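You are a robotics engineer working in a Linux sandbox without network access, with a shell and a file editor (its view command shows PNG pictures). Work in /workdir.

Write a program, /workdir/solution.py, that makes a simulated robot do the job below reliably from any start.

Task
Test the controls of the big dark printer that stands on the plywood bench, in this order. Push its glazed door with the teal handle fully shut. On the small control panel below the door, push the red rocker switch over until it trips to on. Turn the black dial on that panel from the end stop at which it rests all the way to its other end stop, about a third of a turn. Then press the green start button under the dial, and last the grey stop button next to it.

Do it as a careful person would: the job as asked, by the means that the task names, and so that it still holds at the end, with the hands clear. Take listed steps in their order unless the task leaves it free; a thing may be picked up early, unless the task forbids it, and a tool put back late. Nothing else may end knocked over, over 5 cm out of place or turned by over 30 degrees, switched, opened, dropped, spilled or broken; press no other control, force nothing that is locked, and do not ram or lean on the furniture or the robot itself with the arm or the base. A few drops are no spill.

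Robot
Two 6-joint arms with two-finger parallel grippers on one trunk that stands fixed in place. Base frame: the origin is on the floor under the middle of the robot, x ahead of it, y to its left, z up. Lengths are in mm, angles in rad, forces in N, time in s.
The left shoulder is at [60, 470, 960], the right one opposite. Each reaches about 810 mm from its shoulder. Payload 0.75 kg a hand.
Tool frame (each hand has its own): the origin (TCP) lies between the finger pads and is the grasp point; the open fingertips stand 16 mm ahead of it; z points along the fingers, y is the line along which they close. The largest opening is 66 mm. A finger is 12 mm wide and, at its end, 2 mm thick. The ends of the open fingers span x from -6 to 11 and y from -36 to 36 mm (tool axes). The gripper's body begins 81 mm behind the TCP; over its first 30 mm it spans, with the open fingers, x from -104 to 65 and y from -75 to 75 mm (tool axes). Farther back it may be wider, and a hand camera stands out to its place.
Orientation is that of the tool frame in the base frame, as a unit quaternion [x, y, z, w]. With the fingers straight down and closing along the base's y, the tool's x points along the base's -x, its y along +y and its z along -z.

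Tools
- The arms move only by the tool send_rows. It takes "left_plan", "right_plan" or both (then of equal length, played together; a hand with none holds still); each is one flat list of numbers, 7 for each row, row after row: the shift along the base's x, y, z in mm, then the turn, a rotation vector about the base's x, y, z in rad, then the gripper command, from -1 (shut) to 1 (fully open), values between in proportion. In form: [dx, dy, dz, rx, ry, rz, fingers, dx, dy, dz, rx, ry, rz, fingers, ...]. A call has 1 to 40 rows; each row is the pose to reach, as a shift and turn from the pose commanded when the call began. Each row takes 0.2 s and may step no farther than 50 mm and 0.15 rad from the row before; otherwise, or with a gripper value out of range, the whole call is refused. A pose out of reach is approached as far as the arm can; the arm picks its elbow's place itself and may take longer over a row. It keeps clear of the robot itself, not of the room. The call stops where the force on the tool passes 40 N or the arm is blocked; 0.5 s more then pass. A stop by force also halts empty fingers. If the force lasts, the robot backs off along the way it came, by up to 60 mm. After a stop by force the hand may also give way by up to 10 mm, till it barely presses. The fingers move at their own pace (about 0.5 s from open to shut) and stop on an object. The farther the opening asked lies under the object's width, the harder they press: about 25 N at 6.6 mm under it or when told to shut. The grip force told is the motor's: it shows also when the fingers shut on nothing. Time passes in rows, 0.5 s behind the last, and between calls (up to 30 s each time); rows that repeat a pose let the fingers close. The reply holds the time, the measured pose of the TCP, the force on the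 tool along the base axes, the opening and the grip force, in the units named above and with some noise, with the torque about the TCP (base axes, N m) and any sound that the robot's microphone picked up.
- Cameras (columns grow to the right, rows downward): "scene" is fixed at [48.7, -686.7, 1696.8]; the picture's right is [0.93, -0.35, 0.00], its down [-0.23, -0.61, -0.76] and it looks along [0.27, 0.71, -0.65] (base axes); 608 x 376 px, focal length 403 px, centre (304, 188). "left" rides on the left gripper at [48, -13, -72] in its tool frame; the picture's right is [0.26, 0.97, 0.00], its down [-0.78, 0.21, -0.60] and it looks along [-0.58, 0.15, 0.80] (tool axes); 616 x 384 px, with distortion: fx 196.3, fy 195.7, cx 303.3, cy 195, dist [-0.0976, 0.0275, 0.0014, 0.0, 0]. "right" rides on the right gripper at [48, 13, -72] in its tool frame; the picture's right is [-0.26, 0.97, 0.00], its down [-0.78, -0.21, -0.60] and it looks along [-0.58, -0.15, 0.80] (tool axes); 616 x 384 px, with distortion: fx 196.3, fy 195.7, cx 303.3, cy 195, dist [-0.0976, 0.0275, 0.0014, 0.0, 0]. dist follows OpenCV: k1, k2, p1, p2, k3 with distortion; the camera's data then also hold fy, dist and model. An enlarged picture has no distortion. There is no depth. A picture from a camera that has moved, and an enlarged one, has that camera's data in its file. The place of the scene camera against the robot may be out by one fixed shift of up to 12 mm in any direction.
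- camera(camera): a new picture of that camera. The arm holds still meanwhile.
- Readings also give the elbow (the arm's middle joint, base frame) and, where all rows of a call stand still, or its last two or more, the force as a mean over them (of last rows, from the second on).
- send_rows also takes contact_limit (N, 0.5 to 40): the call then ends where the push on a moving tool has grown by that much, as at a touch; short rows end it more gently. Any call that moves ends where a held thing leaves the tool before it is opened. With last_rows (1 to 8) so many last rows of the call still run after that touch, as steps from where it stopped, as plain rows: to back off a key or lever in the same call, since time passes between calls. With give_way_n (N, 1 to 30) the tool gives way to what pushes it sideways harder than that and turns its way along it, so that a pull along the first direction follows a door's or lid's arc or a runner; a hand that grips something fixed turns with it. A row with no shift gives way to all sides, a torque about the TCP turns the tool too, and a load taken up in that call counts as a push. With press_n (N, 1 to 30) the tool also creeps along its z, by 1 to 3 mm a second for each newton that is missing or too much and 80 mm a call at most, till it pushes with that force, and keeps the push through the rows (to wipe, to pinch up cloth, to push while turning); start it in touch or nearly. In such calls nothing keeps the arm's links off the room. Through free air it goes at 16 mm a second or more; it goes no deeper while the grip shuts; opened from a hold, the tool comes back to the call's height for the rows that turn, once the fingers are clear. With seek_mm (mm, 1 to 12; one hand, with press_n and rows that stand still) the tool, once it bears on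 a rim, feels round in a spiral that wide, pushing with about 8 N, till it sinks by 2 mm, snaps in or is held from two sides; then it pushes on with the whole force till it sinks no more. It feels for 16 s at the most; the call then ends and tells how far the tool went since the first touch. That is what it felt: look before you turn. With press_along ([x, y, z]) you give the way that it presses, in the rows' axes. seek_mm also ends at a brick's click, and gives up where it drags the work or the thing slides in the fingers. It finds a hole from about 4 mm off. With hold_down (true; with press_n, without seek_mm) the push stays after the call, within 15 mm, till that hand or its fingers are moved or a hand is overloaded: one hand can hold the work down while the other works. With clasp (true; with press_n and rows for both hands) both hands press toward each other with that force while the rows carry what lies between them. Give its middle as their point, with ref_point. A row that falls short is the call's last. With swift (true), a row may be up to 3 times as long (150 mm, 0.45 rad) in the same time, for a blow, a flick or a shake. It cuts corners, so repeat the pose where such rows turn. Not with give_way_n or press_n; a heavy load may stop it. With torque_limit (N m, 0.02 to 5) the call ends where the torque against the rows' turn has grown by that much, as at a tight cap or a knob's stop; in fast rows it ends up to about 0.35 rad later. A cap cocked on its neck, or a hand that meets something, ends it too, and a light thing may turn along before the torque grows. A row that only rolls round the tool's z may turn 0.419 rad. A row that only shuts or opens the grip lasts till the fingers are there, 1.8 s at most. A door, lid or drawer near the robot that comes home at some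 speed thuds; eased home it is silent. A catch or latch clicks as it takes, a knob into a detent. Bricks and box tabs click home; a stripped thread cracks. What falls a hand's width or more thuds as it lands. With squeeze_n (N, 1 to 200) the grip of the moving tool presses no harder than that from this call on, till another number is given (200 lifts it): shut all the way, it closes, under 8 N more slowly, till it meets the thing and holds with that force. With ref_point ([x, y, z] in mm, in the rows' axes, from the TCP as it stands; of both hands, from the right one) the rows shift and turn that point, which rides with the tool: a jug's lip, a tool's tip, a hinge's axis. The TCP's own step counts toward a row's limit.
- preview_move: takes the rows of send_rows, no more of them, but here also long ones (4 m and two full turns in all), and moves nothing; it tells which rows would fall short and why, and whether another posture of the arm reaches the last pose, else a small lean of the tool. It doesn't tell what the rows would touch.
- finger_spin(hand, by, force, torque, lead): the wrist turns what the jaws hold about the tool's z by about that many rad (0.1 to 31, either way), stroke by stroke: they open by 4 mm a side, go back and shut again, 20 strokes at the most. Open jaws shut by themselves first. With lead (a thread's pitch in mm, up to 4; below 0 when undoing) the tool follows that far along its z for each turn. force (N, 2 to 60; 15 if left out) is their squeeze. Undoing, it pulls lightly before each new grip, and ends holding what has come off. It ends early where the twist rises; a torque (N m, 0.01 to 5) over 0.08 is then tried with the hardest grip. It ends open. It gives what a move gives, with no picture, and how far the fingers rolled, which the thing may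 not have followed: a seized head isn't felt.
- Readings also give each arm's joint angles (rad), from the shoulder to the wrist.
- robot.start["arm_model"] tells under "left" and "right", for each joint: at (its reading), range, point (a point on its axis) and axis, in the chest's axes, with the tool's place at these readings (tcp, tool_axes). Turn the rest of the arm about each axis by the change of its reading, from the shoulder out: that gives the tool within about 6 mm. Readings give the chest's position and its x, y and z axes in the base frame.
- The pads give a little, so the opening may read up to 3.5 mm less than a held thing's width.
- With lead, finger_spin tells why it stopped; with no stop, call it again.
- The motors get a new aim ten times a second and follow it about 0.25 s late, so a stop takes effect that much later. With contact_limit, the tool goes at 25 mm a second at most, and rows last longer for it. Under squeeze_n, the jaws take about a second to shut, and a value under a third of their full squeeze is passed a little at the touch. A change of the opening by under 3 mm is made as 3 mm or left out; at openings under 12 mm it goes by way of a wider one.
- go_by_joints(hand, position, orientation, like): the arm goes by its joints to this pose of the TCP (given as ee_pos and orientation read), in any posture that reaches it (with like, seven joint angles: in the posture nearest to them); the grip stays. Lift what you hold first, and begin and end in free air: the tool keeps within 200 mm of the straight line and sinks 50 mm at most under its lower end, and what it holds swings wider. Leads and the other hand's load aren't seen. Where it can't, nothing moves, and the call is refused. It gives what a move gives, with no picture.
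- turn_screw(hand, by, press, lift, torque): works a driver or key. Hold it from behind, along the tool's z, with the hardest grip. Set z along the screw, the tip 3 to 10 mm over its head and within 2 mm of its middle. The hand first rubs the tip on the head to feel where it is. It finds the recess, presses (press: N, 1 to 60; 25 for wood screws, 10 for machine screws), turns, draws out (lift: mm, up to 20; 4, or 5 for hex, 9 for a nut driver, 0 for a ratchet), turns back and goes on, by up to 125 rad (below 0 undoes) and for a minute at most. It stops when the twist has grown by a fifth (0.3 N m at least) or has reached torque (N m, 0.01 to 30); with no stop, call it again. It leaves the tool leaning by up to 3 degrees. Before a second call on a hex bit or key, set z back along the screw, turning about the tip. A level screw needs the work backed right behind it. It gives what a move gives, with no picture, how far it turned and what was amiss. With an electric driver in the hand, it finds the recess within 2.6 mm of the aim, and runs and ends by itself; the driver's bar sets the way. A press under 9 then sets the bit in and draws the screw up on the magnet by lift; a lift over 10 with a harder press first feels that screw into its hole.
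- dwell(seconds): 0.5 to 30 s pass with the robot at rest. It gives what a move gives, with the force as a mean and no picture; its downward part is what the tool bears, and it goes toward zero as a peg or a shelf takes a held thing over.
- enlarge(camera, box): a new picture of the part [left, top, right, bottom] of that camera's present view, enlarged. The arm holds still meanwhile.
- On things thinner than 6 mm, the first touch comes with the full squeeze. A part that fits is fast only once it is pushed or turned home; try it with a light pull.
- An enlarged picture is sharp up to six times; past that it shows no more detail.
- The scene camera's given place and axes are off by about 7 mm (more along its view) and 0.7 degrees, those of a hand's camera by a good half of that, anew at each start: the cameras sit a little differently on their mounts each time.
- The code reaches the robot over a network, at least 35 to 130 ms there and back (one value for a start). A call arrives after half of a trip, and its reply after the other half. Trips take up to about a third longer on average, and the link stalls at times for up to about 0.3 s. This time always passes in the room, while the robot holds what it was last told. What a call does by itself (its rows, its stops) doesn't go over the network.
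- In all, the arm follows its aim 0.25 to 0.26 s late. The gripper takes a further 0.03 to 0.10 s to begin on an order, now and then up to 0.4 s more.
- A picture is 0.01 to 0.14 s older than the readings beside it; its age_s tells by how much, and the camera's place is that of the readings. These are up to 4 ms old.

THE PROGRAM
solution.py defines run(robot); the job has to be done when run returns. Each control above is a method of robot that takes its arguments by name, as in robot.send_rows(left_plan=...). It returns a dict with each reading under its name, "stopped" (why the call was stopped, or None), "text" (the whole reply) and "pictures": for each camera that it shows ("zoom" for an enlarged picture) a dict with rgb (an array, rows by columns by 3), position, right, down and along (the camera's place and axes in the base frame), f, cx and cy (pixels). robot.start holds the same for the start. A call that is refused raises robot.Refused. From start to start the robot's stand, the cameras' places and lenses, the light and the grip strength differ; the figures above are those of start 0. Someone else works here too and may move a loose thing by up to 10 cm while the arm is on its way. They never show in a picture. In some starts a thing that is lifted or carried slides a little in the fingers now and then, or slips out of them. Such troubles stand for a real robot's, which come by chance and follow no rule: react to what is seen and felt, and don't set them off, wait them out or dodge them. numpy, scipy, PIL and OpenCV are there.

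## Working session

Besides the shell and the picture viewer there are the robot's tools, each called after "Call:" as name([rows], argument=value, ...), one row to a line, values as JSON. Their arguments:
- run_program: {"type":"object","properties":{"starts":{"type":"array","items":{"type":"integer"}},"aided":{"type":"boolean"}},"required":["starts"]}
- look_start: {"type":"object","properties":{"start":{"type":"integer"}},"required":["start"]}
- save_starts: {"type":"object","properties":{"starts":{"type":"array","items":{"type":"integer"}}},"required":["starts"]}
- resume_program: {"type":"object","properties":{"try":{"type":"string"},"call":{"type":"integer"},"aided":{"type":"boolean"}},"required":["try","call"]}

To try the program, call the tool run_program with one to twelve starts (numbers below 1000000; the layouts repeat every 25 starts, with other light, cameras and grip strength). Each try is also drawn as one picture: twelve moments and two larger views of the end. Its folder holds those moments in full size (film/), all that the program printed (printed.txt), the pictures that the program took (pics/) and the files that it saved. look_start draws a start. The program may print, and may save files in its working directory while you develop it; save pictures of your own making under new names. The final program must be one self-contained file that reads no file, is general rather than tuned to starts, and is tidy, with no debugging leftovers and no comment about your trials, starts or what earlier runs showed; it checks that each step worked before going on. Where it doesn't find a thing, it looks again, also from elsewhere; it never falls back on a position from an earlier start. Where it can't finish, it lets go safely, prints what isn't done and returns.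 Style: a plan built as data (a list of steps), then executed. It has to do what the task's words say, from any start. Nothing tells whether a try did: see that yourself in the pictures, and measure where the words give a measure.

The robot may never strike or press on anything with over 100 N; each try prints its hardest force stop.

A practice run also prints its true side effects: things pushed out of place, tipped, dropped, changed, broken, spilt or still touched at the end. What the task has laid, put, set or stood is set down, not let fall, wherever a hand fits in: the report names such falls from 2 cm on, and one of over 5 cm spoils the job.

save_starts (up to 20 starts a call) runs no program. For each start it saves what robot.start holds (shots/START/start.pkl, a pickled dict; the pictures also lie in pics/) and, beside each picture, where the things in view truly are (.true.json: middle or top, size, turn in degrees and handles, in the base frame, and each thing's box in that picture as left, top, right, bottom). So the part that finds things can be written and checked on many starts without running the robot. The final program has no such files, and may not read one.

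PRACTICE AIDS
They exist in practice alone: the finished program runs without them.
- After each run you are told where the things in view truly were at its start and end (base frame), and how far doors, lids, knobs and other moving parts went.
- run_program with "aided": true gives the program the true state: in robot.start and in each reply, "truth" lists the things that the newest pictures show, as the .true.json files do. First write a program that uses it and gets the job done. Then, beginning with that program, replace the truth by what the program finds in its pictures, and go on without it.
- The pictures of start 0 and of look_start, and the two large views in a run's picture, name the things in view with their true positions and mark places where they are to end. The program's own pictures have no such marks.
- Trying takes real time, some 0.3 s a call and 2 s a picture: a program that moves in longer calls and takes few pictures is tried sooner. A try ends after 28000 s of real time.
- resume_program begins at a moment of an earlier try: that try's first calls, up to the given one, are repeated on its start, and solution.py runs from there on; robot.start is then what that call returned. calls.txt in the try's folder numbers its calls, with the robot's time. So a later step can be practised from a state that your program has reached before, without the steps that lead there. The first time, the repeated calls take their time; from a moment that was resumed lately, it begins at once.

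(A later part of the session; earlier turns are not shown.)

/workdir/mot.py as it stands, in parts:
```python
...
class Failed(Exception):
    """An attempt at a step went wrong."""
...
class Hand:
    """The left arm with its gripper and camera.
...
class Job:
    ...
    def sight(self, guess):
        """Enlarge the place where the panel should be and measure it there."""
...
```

```bash
cd /workdir && for d in runs/016_*; do echo == $d; grep -E "FINGERS|HANDLE" $d/debug.txt | cut -c1-110; echo "fits false: $(grep -c 'fit False' $d/debug.txt) true: $(grep -c 'fit True' $d/debug.txt); dial: $(grep SEEN $d/debug.txt | sed 's/.*dial //' | tr '\n' ' ')"; grep -B1 "^PUSH" $d/debug.txt | grep '#' | cut -c1-110;  grep click $d/debug.txt | cut -c1-120; done
```

```text
== runs/016_start14
FINGERS (array([ 49.52, -12.03, -68.13]), np.float64(0.08039222228996579), [array([ 80, 180]), array([494, 280
FINGERS (array([ 49.52, -12.03, -68.13]), np.float64(0.08039222228996579), [array([ 80, 180]), array([494, 280
HANDLE (array([ 341.07,   32.75, 1121.86]), 2028, np.float64(23.75), np.float64(2.964342854199246))
fits false: 0 true: 8; dial: -59.5 -60.1 -59.8 -59.9 60.4 60.4 60.1 60.4 
  #36 t 50.4 p [511.4, 75.5, 1113.5] F [-21.4, 5.5, -1.4] w 0.0 19.7 j6 -0.974  
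  #68 t 86.0 x 487 tip [-110.4    0.1    6.8] Fp [-13.4   6.6  26.4] Tz 0.05 w 0.0 19.8 j6 -0.459  
  #108 t 141.3 x 482 tip [-11.3 -24.7   2.6] Fp [-11.9   4.2  12.9] Tz 0.03 w 0.0 20.8 j6 -0.705  
  #130 t 163.5 x 482 tip [ 11.5 -25.2   2.3] Fp [-12.8   3.9  12.7] Tz -0.02 w 0.0 20.0 j6 -0.768  
  #32 t 46.5 p [509.8, 75.2, 1113.5] F [-18.3, 4.2, -0.9] w 0.0 19.7 j6 -0.988 click 
  #64 t 82.1 x 487 tip [-110.5    0.2    7. ] Fp [-11.5   6.4  16. ] Tz -0.06 w 0.0 19.8 j6 -0.459 click 
  #83 t 113.3 x 487 tip [-0.9  0.2  5.8] Fp [-5.4 -1.4  6.5] Tz -0.17 w 21.9 26.0 j6 -2.044 click, click 
  #104 t 137.3 x 482 tip [-11.  -24.5   3.3] Fp [-13.1   5.4  12.4] Tz -0.08 w 0.0 20.7 j6 -0.705 click 
  #126 t 159.6 x 481 tip [ 11.2 -25.3   2.9] Fp [-11.7   3.5  10. ] Tz -0.10 w 0.0 20.2 j6 -0.768 click 
== runs/016_start16
FINGERS (array([ 52.08, -11.96, -77.7 ]), np.float64(0.3721407939683701), [array([ 97, 171]), array([474, 267]
FINGERS (array([ 52.17, -11.98, -77.71]), np.float64(0.2971329440514694), [array([ 97, 172]), array([474, 267]
HANDLE (array([ 363.16,   63.03, 1097.97]), 1541, np.float64(22.25), np.float64(3.962798042288945))
fits false: 8 true: 8; dial: -59.8 -59.8 -60.3 -59.7 60.5 60.0 59.9 60.0 
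  #41 t 52.5 p [524.4, 116.7, 1095.9] F [-25.2, 0.6, 1.6] w 0.0 25.1 j6 -1.237  
  #72 t 87.5 x 496 tip [-109.5   -0.     5.6] Fp [-8.8  4.6 18. ] Tz 0.07 w 0.0 25.7 j6 -0.536  
  #112 t 142.1 x 495 tip [ -8.3 -24.5   3.2] Fp [-15.5   4.6  15.7] Tz 0.09 w 0.0 25.6 j6 -0.763  
  #134 t 163.8 x 496 tip [ 12.  -24.9   2.7] Fp [-21.2   5.9  20.3] Tz 0.10 w 0.0 25.5 j6 -0.822  
  #37 t 48.7 p [521.6, 116.6, 1095.7] F [-24.8, 0.9, -0.2] w 0.0 25.4 j6 -1.248 click 
  #68 t 83.7 x 496 tip [-109.6    0.     6.1] Fp [-9.2  4.9 11.6] Tz -0.04 w 0.0 25.8 j6 -0.534 click 
  #87 t 114.9 x 498 tip [ 2.3 -0.2  8.2] Fp [-4.9 -0.6  1.8] Tz -0.24 w 21.6 32.8 j6 -2.075 click, click 
  #108 t 138.3 x 495 tip [ -8.7 -24.4   3.7] Fp [-13.8   5.   12.3] Tz -0.06 w 0.0 25.5 j6 -0.763 click 
  #130 t 160.0 x 495 tip [ 11.8 -24.6   3.7] Fp [-15.4   4.5  13. ] Tz 0.06 w 0.0 26.0 j6 -0.817 click 
== runs/016_start20
FINGERS (array([ 48.51, -11.28, -79.9 ]), np.float64(0.27072632213745607), [array([ 93, 141]), array([470, 238
FINGERS (array([ 48.46, -11.26, -80.02]), np.float64(0.18854464193105258), [array([ 93, 141]), array([470, 237
HANDLE (array([ 287.18,  -13.55, 1109.67]), 2567, np.float64(23.0), np.float64(3.091225947662677))
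fits false: 0 true: 8; dial: -59.8 -60.2 -60.3 -59.9 59.8 60.7 60.0 59.9 
  #36 t 48.6 p [457.3, 32.5, 1102.8] F [-8.9, -3.5, 1.6] w 0.0 20.3 j6 -1.244  
  #69 t 85.7 x 432 tip [-110.7    0.5    6.4] Fp [-16.5   7.   22.5] Tz 0.10 w 0.0 21.4 j6 -0.55  
  #109 t 140.8 x 429 tip [ -9.3 -24.6   3.2] Fp [-17.7   6.6  15.6] Tz 0.02 w 0.0 21.4 j6 -0.806  
  #132 t 164.2 x 429 tip [ 11.6 -24.5   2.3] Fp [-20.5   5.2  14.6] Tz 0.01 w 0.0 21.4 j6 -0.869  
  #32 t 44.7 p [456.1, 32.2, 1103.0] F [-8.4, -0.8, 1.4] w 0.0 20.7 j6 -1.248 click 
  #65 t 81.8 x 432 tip [-110.9    0.6    6.7] Fp [-11.9   7.2  15.1] Tz 0.03 w 0.0 21.2 j6 -0.548 click 
  #84 t 112.7 x 432 tip [1.4 1.1 7. ] Fp [ 7.   0.4 -1.9] Tz -0.21 w 21.7 27.0 j6 -2.121 click, click 
  #105 t 136.8 x 429 tip [ -9.4 -24.6   3.3] Fp [-7.1  4.7  7.3] Tz -0.12 w 0.0 21.4 j6 -0.806 click 
  #128 t 160.2 x 428 tip [ 11.2 -24.2   3.1] Fp [-16.8   5.1  10.3] Tz 0.02 w 0.0 21.2 j6 -0.866 click 
== runs/016_start22
FINGERS (array([ 48.3 , -16.63, -78.93]), np.float64(0.2738010760160847), [array([129, 153]), array([503, 249]
FINGERS (array([ 48.3 , -16.63, -78.93]), np.float64(0.2738010760160847), [array([129, 153]), array([503, 249]
HANDLE (array([ 404.11,   -2.45, 1110.13]), 1489, np.float64(23.0), np.float64(2.0709790404413653))
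fits false: 0 true: 8; dial: -59.9 -59.8 -60.4 -60.0 60.3 60.2 59.9 60.2 
  #40 t 53.4 p [571.3, 43.3, 1102.3] F [-24.7, 5.4, 2.0] w 0.0 25.8 j6 -1.466  
  #71 t 88.5 x 545 tip [-111.2   -0.3    6.1] Fp [-16.2   4.5  21.8] Tz 0.13 w 0.0 25.5 j6 -0.702  
  #111 t 144.6 x 542 tip [ -8.6 -24.5   3.4] Fp [-23.    5.5  21.4] Tz 0.05 w 0.0 25.6 j6 -1.016  
  #131 t 165.1 x 542 tip [ 12.3 -25.1   3.1] Fp [-26.    4.7  22.5] Tz 0.05 w 0.0 25.9 j6 -1.103  
  #36 t 49.4 p [569.2, 43.2, 1102.6] F [-23.3, 4.9, 2.1] w 0.0 26.1 j6 -1.459 click 
  #67 t 84.6 x 545 tip [-111.5   -0.2    6.3] Fp [-13.    3.9  16.5] Tz 0.00 w 0.0 26.0 j6 -0.7 click 
  #86 t 115.9 x 545 tip [ 2.4 -0.1  7.4] Fp [-10.   -2.2   5.9] Tz -0.23 w 21.6 33.3 j6 -2.337 click, click 
  #107 t 140.7 x 541 tip [ -8.7 -24.3   4.2] Fp [-19.2   4.5  16.6] Tz 0.04 w 0.0 25.7 j6 -1.012 click 
  #129 t 163.1 x 541 tip [ 12.  -25.    3.5] Fp [-20.9   4.3  16.8] Tz 0.06 w 0.0 25.8 j6 -1.1 click 
== runs/016_start35
FINGERS (array([ 50.72, -12.99, -72.11]), np.float64(0.0005208106215164321), [array([ 89, 176]), array([487, 2
FINGERS (array([ 50.55, -13.03, -72.  ]), np.float64(0.09750921420273784), [array([ 89, 176]), array([488, 271
HANDLE (array([ 294.13,   39.02, 1117.95]), 2593, np.float64(24.0), np.float64(2.58522709165026))
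fits false: 0 true: 8; dial: -59.8 -59.7 -59.8 -59.9 60.0 60.2 59.8 59.9 
  #39 t 53.6 p [465.5, 85.9, 1112.7] F [-19.0, -4.4, 0.6] w 0.0 25.3 j6 -1.061  
  #70 t 90.5 x 441 tip [-112.4   -0.2    6.6] Fp [-18.1   8.3  27.6] Tz 0.03 w 0.0 25.6 j6 -0.41  
  #111 t 149.4 x 438 tip [ -9.9 -24.5   2. ] Fp [-13.9   4.9  15.3] Tz 0.01 w 0.0 26.1 j6 -0.656  
  #133 t 173.4 x 437 tip [ 11.8 -25.4   2.6] Fp [-12.1   3.7  13.6] Tz 0.01 w 0.0 25.5 j6 -0.703  
  #35 t 49.4 p [463.9, 85.4, 1112.3] F [-14.8, -3.7, 0.1] w 0.0 25.5 j6 -1.07 click 
  #67 t 87.3 x 441 tip [-112.5   -0.1    6.8] Fp [-14.3   7.4  20. ] Tz -0.02 w 0.0 26.6 j6 -0.408 click 
  #85 t 118.7 x 440 tip [-0.7 -0.1  7.3] Fp [-9.5 -1.6  6.5] Tz -0.35 w 21.6 32.5 j6 -1.955 click, click 
  #107 t 145.2 x 437 tip [-10.1 -24.4   2.2] Fp [-13.9   5.4  11.4] Tz -0.04 w 0.0 25.6 j6 -0.654 click 
  #129 t 169.2 x 436 tip [ 11.5 -25.3   3.5] Fp [-13.    4.7  10.5] Tz -0.10 w 0.0 26.2 j6 -0.702 click 
== runs/016_start37
FINGERS (array([ 41.04,  -7.5 , -64.13]), np.float64(0.15559212050429494), [array([ 45, 121]), array([505, 239
FINGERS (array([ 54.26,   0.16, -83.61]), np.float64(4.891860588132978), [array([ 45, 121]), array([394, 267])
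FINGERS (array([ 41.04,  -7.5 , -64.13]), np.float64(0.15559212050429494), [array([ 45, 121]), array([505, 239
HANDLE (array([ 342.25,   84.5 , 1115.33]), 2245, np.float64(23.25), np.float64(4.83666797570453))
fits false: 4 true: 8; dial: -59.6 -59.9 -60.1 -59.8 60.3 60.0 60.2 59.9 
  #38 t 50.1 p [510.9, 137.9, 1110.9] F [-21.9, 1.9, -2.4] w 0.0 24.3 j6 -0.611  
  #70 t 85.6 x 487 tip [-110.3   -0.1    6.8] Fp [-13.4   8.4  31.5] Tz 0.04 w 0.0 24.3 j6 -0.298  
  #112 t 141.1 x 483 tip [-10.6 -25.6   2.7] Fp [-19.    7.   25.1] Tz -0.00 w 0.0 25.4 j6 -0.518  
  #134 t 162.5 x 483 tip [ 10.6 -24.4   2. ] Fp [-11.    5.6  14.9] Tz 0.02 w 0.0 25.9 j6 -0.576  
  #34 t 46.3 p [508.1, 136.4, 1111.1] F [-19.0, 1.7, -1.0] w 0.0 24.3 j6 -0.644 click 
  #66 t 81.8 x 486 tip [-110.4   -0.1    7.1] Fp [-11.8   7.8  22.7] Tz 0.01 w 0.0 24.6 j6 -0.298 click 
  #85 t 112.2 x 486 tip [-1.   0.4  6.9] Fp [-5.1 -1.2  1.6] Tz -0.29 w 21.7 33.0 j6 -1.84 click, click 
  #108 t 137.3 x 482 tip [-10.7 -25.5   3.2] Fp [-10.8   4.2  12.4] Tz -0.14 w 0.0 25.7 j6 -0.513 click 
  #130 t 158.7 x 482 tip [ 10.5 -24.3   2.5] Fp [-7.7  3.4  9.7] Tz -0.13 w 0.0 25.8 j6 -0.576 click 
== runs/016_start48
FINGERS (array([ 51.3 ,  -8.94, -67.11]), np.float64(0.03879380186372572), [array([ 57, 191]), array([473, 290
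FINGERS (array([ 51.42,  -8.88, -67.31]), np.float64(0.05689265653983), [array([ 57, 191]), array([472, 290])]
HANDLE (array([ 402.32,   -3.09, 1114.5 ]), 1502, np.float64(23.0), np.float64(3.000065677025307))
fits false: 0 true: 8; dial: -59.5 -60.1 -59.7 -60.2 60.0 60.1 59.9 60.2 
  #36 t 50.8 p [567.6, 37.0, 1103.6] F [-22.4, 8.8, 0.6] w 0.0 20.3 j6 -1.604  
  #67 t 87.1 x 541 tip [-112.1   -1.5    6.7] Fp [-16.7   5.3  23.2] Tz 0.09 w 0.0 19.7 j6 -0.73  
  #107 t 144.2 x 538 tip [-10.2 -25.3   2.2] Fp [-25.3   4.3  23.4] Tz -0.00 w 0.0 21.4 j6 -1.035  
  #126 t 164.5 x 538 tip [ 11.4 -24.7   2.3] Fp [-26.3   5.3  22.9] Tz 0.02 w 0.0 21.1 j6 -1.143  
  #32 t 46.7 p [565.7, 36.5, 1103.9] F [-20.4, 7.9, 1.6] w 0.0 20.2 j6 -1.593 click 
  #63 t 83.1 x 541 tip [-112.2   -1.4    7. ] Fp [-12.4   4.2  15.5] Tz -0.04 w 0.0 19.7 j6 -0.724 click 
  #82 t 115.1 x 542 tip [ 0.3 -0.3  6.7] Fp [-13.5  -2.5   8.5] Tz -0.18 w 22.0 27.5 j6 -2.375 click, click 
  #103 t 140.1 x 537 tip [-10.4 -25.1   3.2] Fp [-18.    3.3  16.7] Tz 0.03 w 0.0 21.4 j6 -1.033 click 
  #125 t 163.4 x 538 tip [ 11.3 -24.6   2.7] Fp [-23.2   4.4  18.8] Tz -0.02 w 0.0 21.5 j6 -1.143 click 
== runs/016_start9
FINGERS (array([ 48.85, -11.52, -74.41]), np.float64(0.20524424936273533), [array([ 87, 155]), array([485, 255
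FINGERS (array([ 48.85, -11.52, -74.41]), np.float64(0.20524424936273533), [array([ 87, 155]), array([485, 255
HANDLE (array([ 352.45,  108.62, 1095.53]), 1651, np.float64(22.25), np.float64(4.547799569324656))
fits false: 6 true: 8; dial: -59.4 -60.2 -60.2 -60.0 60.2 60.6 60.2 60.6 
  #40 t 52.6 p [516.9, 171.5, 1095.8] F [-24.0, -1.2, -1.5] w 0.0 19.3 j6 -0.717  
  #72 t 89.3 x 488 tip [-111.    -1.1    5.4] Fp [-9.9  5.3 23.7] Tz 0.16 w 0.0 19.0 j6 -0.332  
  #112 t 143.4 x 486 tip [-11.2 -24.7   2.3] Fp [-16.5   7.   19.7] Tz 0.11 w 0.0 19.8 j6 -0.527  
  #135 t 166.7 x 486 tip [ 11.1 -25.2   2.4] Fp [-13.8   6.1  18.2] Tz 0.12 w 0.0 19.7 j6 -0.586  
  #36 t 48.7 p [513.6, 170.4, 1095.7] F [-23.5, 1.7, -2.0] w 0.0 19.6 j6 -0.764 click 
  #68 t 85.4 x 487 tip [-110.9   -1.     5.8] Fp [-10.1   6.   17.3] Tz 0.04 w 0.0 19.2 j6 -0.33 click 
  #87 t 115.9 x 489 tip [2.4 0.4 7.4] Fp [-2.8 -1.   3.9] Tz -0.24 w 21.8 25.3 j6 -1.866 click, click 
  #108 t 139.6 x 486 tip [-11.3 -24.7   2.8] Fp [-12.5   5.8  12.9] Tz 0.01 w 0.0 20.0 j6 -0.525 click 
  #131 t 162.8 x 486 tip [ 11.1 -24.8   3.1] Fp [-13.    4.6  12.7] Tz -0.03 w 0.0 19.8 j6 -0.585 click 
```

View /workdir/runs/016_start20/film.png

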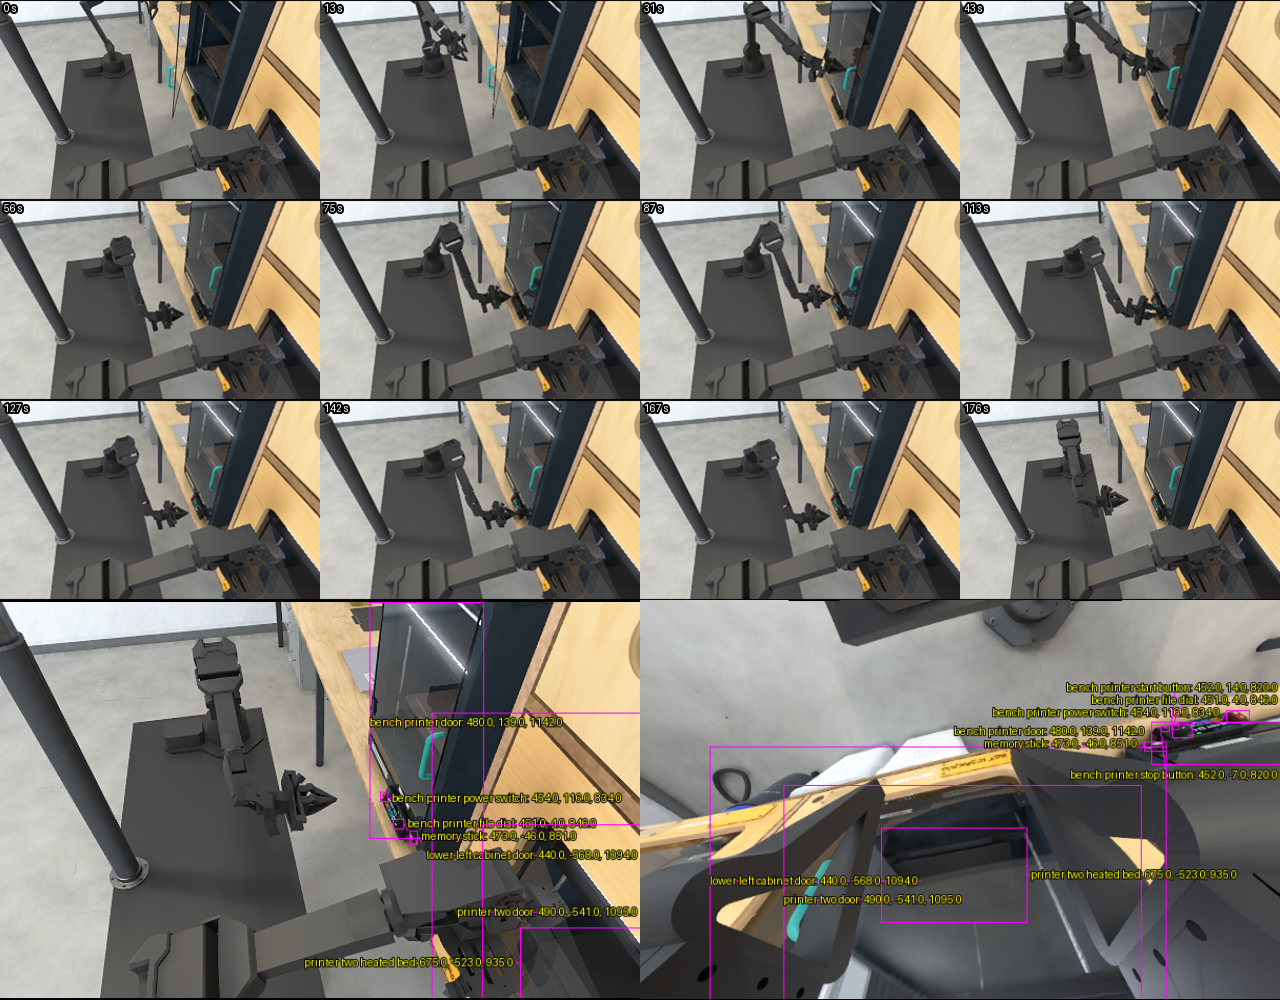

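```bash
cd /workdir && for s in 16 9 37; do echo == $s; grep -E "^STEP [a-z]|fit |SEEN" runs/016_start$s/debug.txt | grep -v "STEP done" | cut -c1-140 | head -22; done
```

```text
== 16
STEP find the fingertips in the hand camera
STEP find the control panel
  fit False [1.   0.6  0.09 0.24 0.45 0.08 4.11 0.47 0.11] 111111111
  fit False [2.42 0.82 0.72 1.48 1.44 0.05 0.09 2.14 1.38] 111111111
  fit True [1.64 0.59 0.06 0.32 0.24 0.11 0.02 0.02 0.05] 111111111
SEEN yaw 2.52 origin [518.88  82.48 829.21] lean [-2.97 -1.77 -0.04] rocker -12.4 dial -59.8
STEP push the door shut
STEP go down to the panel
  fit False None 111111111
  fit False None 111111111
  fit True [0.72 0.44 0.14 0.23 0.18 0.14 0.05 0.17 0.15] 111111111
SEEN yaw 4.03 origin [521.39  86.19 836.37] lean [-1.56 -1.31 -0.02] rocker -11.1 dial -59.8
STEP switch the power on
  fit False None 111111111
  fit False None 111111111
  fit True [0.77 0.32 0.76 0.03 0.15 0.06 0.08 0.2  0.12] 111111111
SEEN yaw 1.88 origin [521.67  83.12 840.41] lean [-1.82 -0.32 -3.31] rocker -11.0 dial -60.3
  fit False [0.12 3.16 3.78 0.06 0.11 2.44 0.11] 111100111
  fit False [0.12 3.18 3.77 0.09 0.08 2.48 0.14] 111100111
  fit True [0.55 0.44 0.07 0.16 0.33 0.04 0.08 0.1  0.26] 111111111
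SEEN yaw 1.63 origin [521.1   80.75 835.58] lean [-1.31 -0.99 -2.55] rocker 13.2 dial -59.7
STEP turn the dial to its other end stop
== 9
STEP find the fingertips in the hand camera
STEP find the control panel
  fit False [0.18 0.78 0.03 0.98 1.25 0.08 0.79 2.13] 111111011
  fit False [0.73 0.85 0.08 0.79 1.19 0.12 0.13 3.25 2.06] 111111111
  fit True [0.72 0.43 0.16 0.2  0.08 0.03 0.1  0.08 0.11] 111111111
SEEN yaw 3.49 origin [509.02 132.6  830.74] lean [ 2.96 -4.36  0.11] rocker -11.5 dial -59.4
STEP push the door shut
STEP go down to the panel
  fit False None 111111111
  fit False None 111111111
  fit True [0.17 0.18 0.09 0.2  0.04 0.21 0.04 0.2  0.12] 111111111
SEEN yaw 5.45 origin [511.39 131.74 836.41] lean [ 4.05 -2.74  0.1 ] rocker -10.8 dial -60.2
STEP switch the power on
  fit False None 111111111
  fit False None 111111111
  fit True [0.4  0.16 0.33 0.07 0.34 0.23 0.09 0.17 0.18] 111111111
SEEN yaw 1.10 origin [511.68 126.49 837.85] lean [ 3.6  -1.95 -5.01] rocker -10.9 dial -60.2
  fit True [0.04 0.22 0.04 0.09 0.06 0.13 0.07 0.02 0.07] 111111111
SEEN yaw 1.13 origin [511.81 124.42 835.71] lean [ 4.09 -2.79 -4.01] rocker 11.7 dial -60.0
STEP turn the dial to its other end stop
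  fit True [0.05 0.29 0.17 0.11 0.11 0.55 0.02 0.05 0.22] 111111111
SEEN yaw 1.08 origin [511.51 124.05 835.9 ] lean [ 4.26 -2.93 -3.93] rocker 12.1 dial 60.2
== 37
STEP find the fingertips in the hand camera
STEP find the control panel
  fit False [0.09 0.1  0.09 0.05 0.09 0.18 0.05 0.15] 111111011
  fit False [0.07 0.11 0.15 0.1  0.09 0.23 4.04 0.04 0.09] 111111111
  fit True [0.08 0.16 0.16 0.11 0.08 0.19 0.04 0.05 0.06] 111111111
SEEN yaw 0.66 origin [509.45 103.34 846.13] lean [ 3.27  1.73 -0.05] rocker -11.0 dial -59.6
STEP push the door shut
STEP go down to the panel
  fit False [2.59 5.72 4.06 7.16 4.74 0.53 0.14 0.18 0.09] 111111111
  fit False [0.19 0.36 0.65 0.07 0.16 7.29 0.15 0.42 5.72] 111111111
  fit True [0.33 0.17 0.08 0.07 0.06 0.17 0.19 0.16 0.08] 111111111
SEEN yaw -0.69 origin [508.39  94.78 846.65] lean [ 3.2   1.1  -0.03] rocker -11.2 dial -59.9
STEP switch the power on
  fit True [0.07 0.37 0.38 0.1  0.41 0.13 0.01 0.04 0.24] 111111111
SEEN yaw -0.79 origin [508.21  93.91 844.06] lean [3.27 1.24 0.04] rocker -11.7 dial -60.1
  fit True [0.18 0.07 0.09 0.09 0.07 0.1  0.06 0.13 0.07] 111111111
SEEN yaw -0.83 origin [508.1   94.37 845.92] lean [ 3.2   0.99 -0.32] rocker 11.4 dial -59.8
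STEP turn the dial to its other end stop
  fit True [0.18 0.07 0.12 0.09 0.21 0.26 0.08 0.12 0.11] 111111111
SEEN yaw -0.82 origin [508.27  94.42 846.6 ] lean [ 3.2   1.13 -0.28] rocker 11.7 dial 60.3
STEP press the start button
  fit True [0.31 0.21 0.07 0.08 0.27 0.06 0.09 0.18 0.07] 111111111
```

```bash
cd /workdir && cat > faults.py <<'E'

# fault injection
_count = {}
def _nth(key):
    _count[key] = _count.get(key, 0) + 1
    return _count[key]
_grip = Hand.grip
def _bad_grip(self, opening):
    global OVERTURN
    _grip(self, opening)
    if opening == 0:
        n = _nth('grip')
        if n == 1:
            OVERTURN = 20.0
            raise Failed('INJECTED while holding the dial')
_shift = Hand.shift
def _bad_shift(self, shift, spin=(0, 0, 0), **k):
    if 'torque_limit' in k and _nth('roll') == 1:
        spin = spin * 0.8
    _shift(self, shift, spin, **k)
Hand.grip, Hand.shift = _bad_grip, _bad_shift
_push = Hand.push
def _bad_push(self, step, steps, clicks):
    n = _nth('push')
    if n == 1:
        return _push(self, step, 3, clicks)       # door: gives up early
    if n == 3:
        return _push(self, step * 0.1, 1, clicks)  # rocker: too short
    if n >= 6:
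        raise Failed('INJECTED at the stop button')
    return _push(self, step, steps, clicks)
Hand.push = _bad_push
E
cat vis.py mot.py shim.py faults.py > solution.py && python -c "import solution" && echo ok
```

```text
ok
```

Call:
run_program(starts=[19,2], aided=true)

```text
start 19: the program ran to its end; ended at 262 s after 220 calls; force stops 0; side effects: none; picture: runs/017_start19/film.png
truly, at the start (base frame, mm): bench printer door middle [389.0, 158.0, 1142.0], turned to 25.0 degrees (shut 0.0, open 120.0); bench printer power switch middle [453.0, 116.0, 832.0], turned to -12.0 degrees (shut -12.0, open 12.0); bench printer file dial middle [451.0, 4.0, 846.0], turned to -60.0 degrees (shut -60.0, open 60.0); bench printer start button middle [452.0, 14.0, 820.0], slid to -0.0 (shut 0.0, open 2.0); bench printer stop button middle [452.0, -7.0, 820.0], slid to -0.0 (shut 0.0, open 2.0); lower left cabinet door middle [440.0, -568.0, 1094.0], turned to 0.0 degrees (shut 0.0, open 112.0); printer two door middle [490.0, -541.0, 1095.0], turned to 0.0 degrees (shut 0.0, open 88.0); printer two heated bed middle [675.0, -523.0, 935.0], slid to -0.0 (shut -54.0, open 214.0)
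truly, at the end (base frame, mm): bench printer door middle [480.0, 139.0, 1142.0], turned to 0.0 degrees (shut 0.0, open 120.0); bench printer power switch middle [454.0, 116.0, 834.0], turned to 12.0 degrees (shut -12.0, open 12.0); bench printer file dial middle [451.0, 4.0, 846.0], turned to 60.0 degrees (shut -60.0, open 60.0); bench printer start button middle [452.0, 14.0, 820.0], slid to -0.0 (shut 0.0, open 2.0); bench printer stop button middle [452.0, -7.0, 820.0], slid to -0.0 (shut 0.0, open 2.0); lower left cabinet door middle [440.0, -568.0, 1094.0], turned to 0.0 degrees (shut 0.0, open 112.0); printer two door middle [490.0, -541.0, 1095.0], turned to 0.0 degrees (shut 0.0, open 88.0); memory stick middle [473.0, -46.0, 851.0], turned 90.0 degrees; printer two heated bed middle [675.0, -523.0, 935.0], slid to -0.0 (shut -54.0, open 214.0); smoked side pane middle [650.0, -235.0, 921.0], turned -90.0 degrees
truly, parts that move: bench printer door turns from 0 (shut) to 120 (open) degrees: 25 at the start, 0 to 25 on the way, 0 at the end; bench printer power switch turns from -12 (shut) to 12 (open) degrees: -12 at the start, -12 to 12 on the way, 12 at the end; bench printer file dial turns from -60 (shut) to 60 (open) degrees: -60 at the start, -60 to 60 on the way, 60 at the end; bench printer start button slides from 0 (shut) to 2 (open) mm: -0 at the start, -0 to 2 on the way, -0 at the end; bench printer stop button slides from 0 (shut) to 2 (open) mm: -0 at the start, -0 to -0 on the way, -0 at the end; lower left cabinet door turns from 0 (shut) to 112 (open) degrees: 0 at the start, 0 to 0 on the way, 0 at the end; printer two door turns from 0 (shut) to 88 (open) degrees: 0 at the start, 0 to 0 on the way, 0 at the end; printer two heated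 bed slides from -54 (shut) to 214 (open) mm: -0 at the start, -0 to -0 on the way, -0 at the end
Could not push the door shut: its catch did not click.
Could not switch the power on: the rocker has not tripped.
Could not turn the dial to its other end stop: INJECTED while holding the dial.
Could not turn the dial to its other end stop: its pointer is short of the end stop.
Could not press the stop button: INJECTED at the stop button.
Could not press the stop button: INJECTED at the stop button.
Could not press the stop button: INJECTED at the stop button.
Not done: press the stop button; check that switch and dial have stayed

start 2: the program ran to its end; ended at 288 s after 220 calls; force stops 0; side effects: none; picture: runs/017_start2/film.png
truly, at the start (base frame, mm): bench printer door middle [489.0, 158.0, 1142.0], turned to 25.0 degrees (shut 0.0, open 120.0); bench printer power switch middle [553.0, 116.0, 832.0], turned to -12.0 degrees (shut -12.0, open 12.0); bench printer file dial middle [551.0, 4.0, 846.0], turned to -60.0 degrees (shut -60.0, open 60.0); bench printer start button middle [552.0, 14.0, 820.0], slid to -0.0 (shut 0.0, open 2.0); bench printer stop button middle [552.0, -7.0, 820.0], slid to -0.0 (shut 0.0, open 2.0); lower left cabinet door middle [540.0, -568.0, 1094.0], turned to 0.0 degrees (shut 0.0, open 112.0); printer two door middle [590.0, -541.0, 1095.0], turned to 0.0 degrees (shut 0.0, open 88.0)
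truly, at the end (base frame, mm): bench printer door middle [580.0, 139.0, 1142.0], turned to -0.0 degrees (shut 0.0, open 120.0); bench printer power switch middle [554.0, 116.0, 834.0], turned to 12.0 degrees (shut -12.0, open 12.0); bench printer file dial middle [551.0, 4.0, 846.0], turned to 60.0 degrees (shut -60.0, open 60.0); bench printer start button middle [552.0, 14.0, 820.0], slid to -0.0 (shut 0.0, open 2.0); bench printer stop button middle [552.0, -7.0, 820.0], slid to -0.0 (shut 0.0, open 2.0); lower left cabinet door middle [540.0, -568.0, 1094.0], turned to 0.0 degrees (shut 0.0, open 112.0); printer two door middle [590.0, -541.0, 1095.0], turned to 0.0 degrees (shut 0.0, open 88.0); memory stick middle [572.0, -46.0, 851.0], turned 90.0 degrees
truly, parts that move: bench printer door turns from 0 (shut) to 120 (open) degrees: 25 at the start, -0 to 25 on the way, -0 at the end; bench printer power switch turns from -12 (shut) to 12 (open) degrees: -12 at the start, -12 to 12 on the way, 12 at the end; bench printer file dial turns from -60 (shut) to 60 (open) degrees: -60 at the start, -60 to 60 on the way, 60 at the end; bench printer start button slides from 0 (shut) to 2 (open) mm: -0 at the start, -0 to 2 on the way, -0 at the end; bench printer stop button slides from 0 (shut) to 2 (open) mm: -0 at the start, -0 to -0 on the way, -0 at the end; lower left cabinet door turns from 0 (shut) to 112 (open) degrees: 0 at the start, 0 to 0 on the way, 0 at the end; printer two door turns from 0 (shut) to 88 (open) degrees: 0 at the start, 0 to 0 on the way, 0 at the end; bench printer print head slides from -280 (shut) to 15 (open) mm: 0 at the start, 0 to 0 on the way, 0 at the end
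Could not push the door shut: its catch did not click.
Could not switch the power on: the rocker has not tripped.
Could not turn the dial to its other end stop: INJECTED while holding the dial.
Could not turn the dial to its other end stop: its pointer is short of the end stop.
Could not press the stop button: INJECTED at the stop button.
Could not press the stop button: INJECTED at the stop button.
Could not press the stop button: INJECTED at the stop button.
Not done: press the stop button; check that switch and dial have stayed
```

```bash
cd /workdir && { cat <<'E'
"""Test the printer's controls with the left arm: door, power rocker, dial, start, stop.

The hand camera measures the control panel on its white marks before each control is worked.
The door and the buttons are checked by their clicks, the rocker and the dial by sight.
"""
E
cat vis.py mot.py | grep -v 'DBG\.update'; } > solution.py && python -c "import solution" && grep -nE "DBG|truth|open\(|pickle" solution.py; python -m pyflakes solution.py 2>/dev/null; wc -l solution.py; awk 'length>120' solution.py; cp solution.py final_candidate.py; sed -n '165,290p' solution.py; tail -48 solution.py
```

```text
604 solution.py
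            points = varied(x).to_camera(varied(x).marks()[used])
            return np.cross(points, rays)

        start = np.r_[seen.origin, Rotation.from_matrix(seen.axes @ guess.axes.T).as_rotvec(degrees=True), seen.rocker]
        x = least_squares(lambda x: np.r_[misses(x).ravel(), 0.03 * x[3:6], 0.002 * x[6]], start,
                          loss="cauchy", f_scale=slack / 5).x
        seen = varied(x)
    good = np.zeros(len(used), bool)
    good[used] = np.linalg.norm(misses(x), axis=1) < 0.8
    return seen if good.sum() >= len(good) - 2 and good[-3] and good[-1] else None


def colour_guesses(view, axes):
    """Places of the panel that would put the rocker on a red patch and the start button on a green one."""
    spots = np.array([ROCKER + (0, 0, 6), BUTTONS["start"]]) @ axes.T
    for red, green in product(view.patches("red", 12)[:4], view.patches("green", 6)[:4]):
        rays = view.rays([red.mean(axis=0), green.mean(axis=0)])
        span = spots[1] - spots[0]
        ranges = np.linalg.lstsq(np.c_[-rays[0], rays[1]], span, rcond=None)[0]
        joined = ranges[1] * rays[1] - ranges[0] * rays[0]
        if ranges.min() > 60 and ranges.max() < 900 and np.linalg.norm(joined - span) < 25:
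            lined_up = Rotation.align_vectors(joined, span)[0].as_matrix() @ axes
            ranges *= np.linalg.norm(span) / np.linalg.norm(joined)
            yield Sighting(ranges[1] * rays[1] - lined_up @ BUTTONS["start"], lined_up)


# The printer's door, in the printer's frame: origin as the panel's, x into the printer, z up.
HINGE = np.array([18.0, 350.0, 269.0])      # on the hinge line, at the height of the handle
HANDLE = np.array([-25.0, -405.5, 0.0])     # middle of the handle's bar from there, door shut
HANDLE_LENGTH = 122.0
PUSH_SPOT = np.array([0.0, -340.0, 0.0])    # on the pane beside the handle

# The left hand, in its tool frame.
FINGERTIP = np.array([3.5, 0.0, 16.0])      # middle of the shut fingers' end
ROLL_POINT = np.array([0.5, 0.0, 16.0])     # between the fingers' ends, on the wrist's axis
TIP_HALF_WIDTH = 4.9
FULL_OPENING = 66.0
FACING = np.array([[0, 1, 0], [1, 0, 0], [0, 0, -1.0]])     # tool axes square to the panel, in its frame

# Poses near the robot, clear of the door's swing. Views are position, pitch and yaw.
STAGING = np.array([180.0, 330.0, 1170.0])
FLOOR_VIEWS = [((230, 290, 1070), 48, 0), ((220, 230, 1070), 55, -10),
               ((230, 330, 1070), 55, 10), ((220, 160, 1070), 62, -10)]
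PANEL_VIEWS = [((215, 170, 1040), 25, -5), ((215, 90, 1040), 25, -10), ((215, 270, 1040), 25, 0)]
SLAB_X, SLAB_Z = 365.0, 990.0   # the hand clears the robot's own slab ahead of this x or over this z

# Where the fingertips go, in the panel's frame.
ROCKER_SPOT = np.array([-112.0, -1.5, 10.5])    # on its I half
DIAL_SPOT = np.array([0.0, 0.0, 8.0])           # round the dial, higher than the buttons
VIEW_LEVEL = -16.0                              # from here down the shut fingers hide no mark
TRAVEL_HEIGHT = 80.0
DIAL_OPENING = 35.0
OVERTURN = 20.0                                 # makes up for the pads' slip on the dial
DIAL_TOLERANCE = 1.2

ATTEMPTS = 3


class Failed(Exception):
    """An attempt at a step went wrong."""


def pointing(pitch, yaw):
    """Tool axes with the fingers pointing ahead, dipped by pitch, and the camera on top."""
    return turn("ZY", [yaw, pitch]) @ np.array([[0, 0, 1.0], [0, -1, 0], [1, 0, 0]])


def spun(spin, axes):
    return Rotation.from_rotvec(spin).as_matrix() @ axes


def spin_between(start, end):
    return Rotation.from_matrix(end @ start.T).as_rotvec()


class Hand:
    """The left arm with its gripper and camera.

    The joints' friction makes the tool trail its command: by lag when it goes forward,
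    and by lag + slack when it goes back. Each is a shift and a turn.
    """

    def __init__(self, robot):
        self.robot = robot
        self.opening = FULL_OPENING
        self.clicks = 0
        self.read(robot.start)
        self.aim, self.aim_axes = self.position, self.axes
        self.lag, self.slack = np.zeros((2, 3)), np.zeros((2, 3))
        self.wide = View(robot.start["pictures"]["left"])
        self.camera_place = (self.wide.position - self.position) @ self.axes
        self.camera_axes = self.axes.T @ self.wide.axes

    def read(self, reply):
        self.position = np.array(reply["left_ee_pos"])
        self.axes = Rotation.from_quat(reply["left_orientation"]).as_matrix()
        self.force = np.array(reply["left_ft_force"])
        self.width = reply["left_grip_width"]
        self.stopped = reply["stopped"]
        self.clicks += "click" in str(reply.get("heard", ""))

    def send(self, shifts, spins, **limits):
        """Play rows, given as shifts and turns from the pose now commanded."""
        fingers = np.full(len(shifts), 2 * self.opening / FULL_OPENING - 1)
        self.read(self.robot.send_rows(left_plan=np.c_[shifts, spins, fingers].ravel().tolist(), **limits))
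        if self.stopped:
            # The command is reset to the pose as read, which lies amid the slack.
            self.aim, self.aim_axes, self.lag = self.position, self.axes, -self.slack / 2
        else:
            self.aim, self.aim_axes = self.aim + shifts[-1], spun(spins[-1], self.aim_axes)

    def shift(self, shift, spin=(0, 0, 0), stride=20.0, swing=0.1, **limits):
        rows = max(np.linalg.norm(shift) / stride, np.linalg.norm(spin) / swing, 1)
        rows = min(int(np.ceil(rows)), 39)
        parts = np.minimum(np.arange(1, rows + 2) / rows, 1)
        self.send(np.outer(parts, shift), np.outer(parts, spin), **limits)

    def move(self, position, axes, slack=0.0):
        """Go straight to a pose through free air, allowing for this share of the slack."""
        shift, spin = self.lag + slack * self.slack
        self.shift(position + shift - self.aim, spin_between(self.aim_axes, spun(spin, axes)))
        if self.stopped:
            raise Failed(f"the hand met something on its way ({self.stopped})")

    def trail(self):
        return np.array([self.aim - self.position, spin_between(self.axes, self.aim_axes)])
            hand.grip(DIAL_OPENING)
        if hand.position[0] > SLAB_X:
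            hand.retreat(min(hand.position[0] - SLAB_X, 60))

    def withdraw(self):
        hand = self.hand
        self.let_go()
        x, y, z = hand.position
        hand.move(np.array([x, y, max(z, SLAB_Z)]), hand.axes)
        hand.move(np.array([min(x, 260), y, max(z, SLAB_Z)]), hand.axes)


PLAN = [
    ("find the fingertips in the hand camera", Job.measure_fingers),
    ("find the control panel", Job.find_panel),
    ("push the door shut", Job.shut_door),
    ("go down to the panel", Job.face_panel),
    ("switch the power on", Job.switch_on),
    ("turn the dial to its other end stop", Job.turn_dial),
    ("press the start button", Job.press, "start"),
    ("press the stop button", Job.press, "stop"),
    ("check that switch and dial have stayed", Job.check),
    ("take the hand away", Job.withdraw),
]


def tried(job, name, action, *arguments):
    """Make one attempt at a step. True if it worked."""
    try:
        action(job, *arguments)
    except (Failed, job.hand.robot.Refused) as reason:
        print(f"Could not {name}: {reason}.")
        return False
    return True


def run(robot):
    job = Job(robot)
    for number, step in enumerate(PLAN):
        for _ in range(ATTEMPTS):
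            if tried(job, *step):
                break
            tried(job, "let go", Job.let_go)
        else:
            tried(job, *PLAN[-1])
            print("Not done:", "; ".join(name for name, *_ in PLAN[number:-1] or PLAN[-1:]))
            return
    print("All steps are done.")
```

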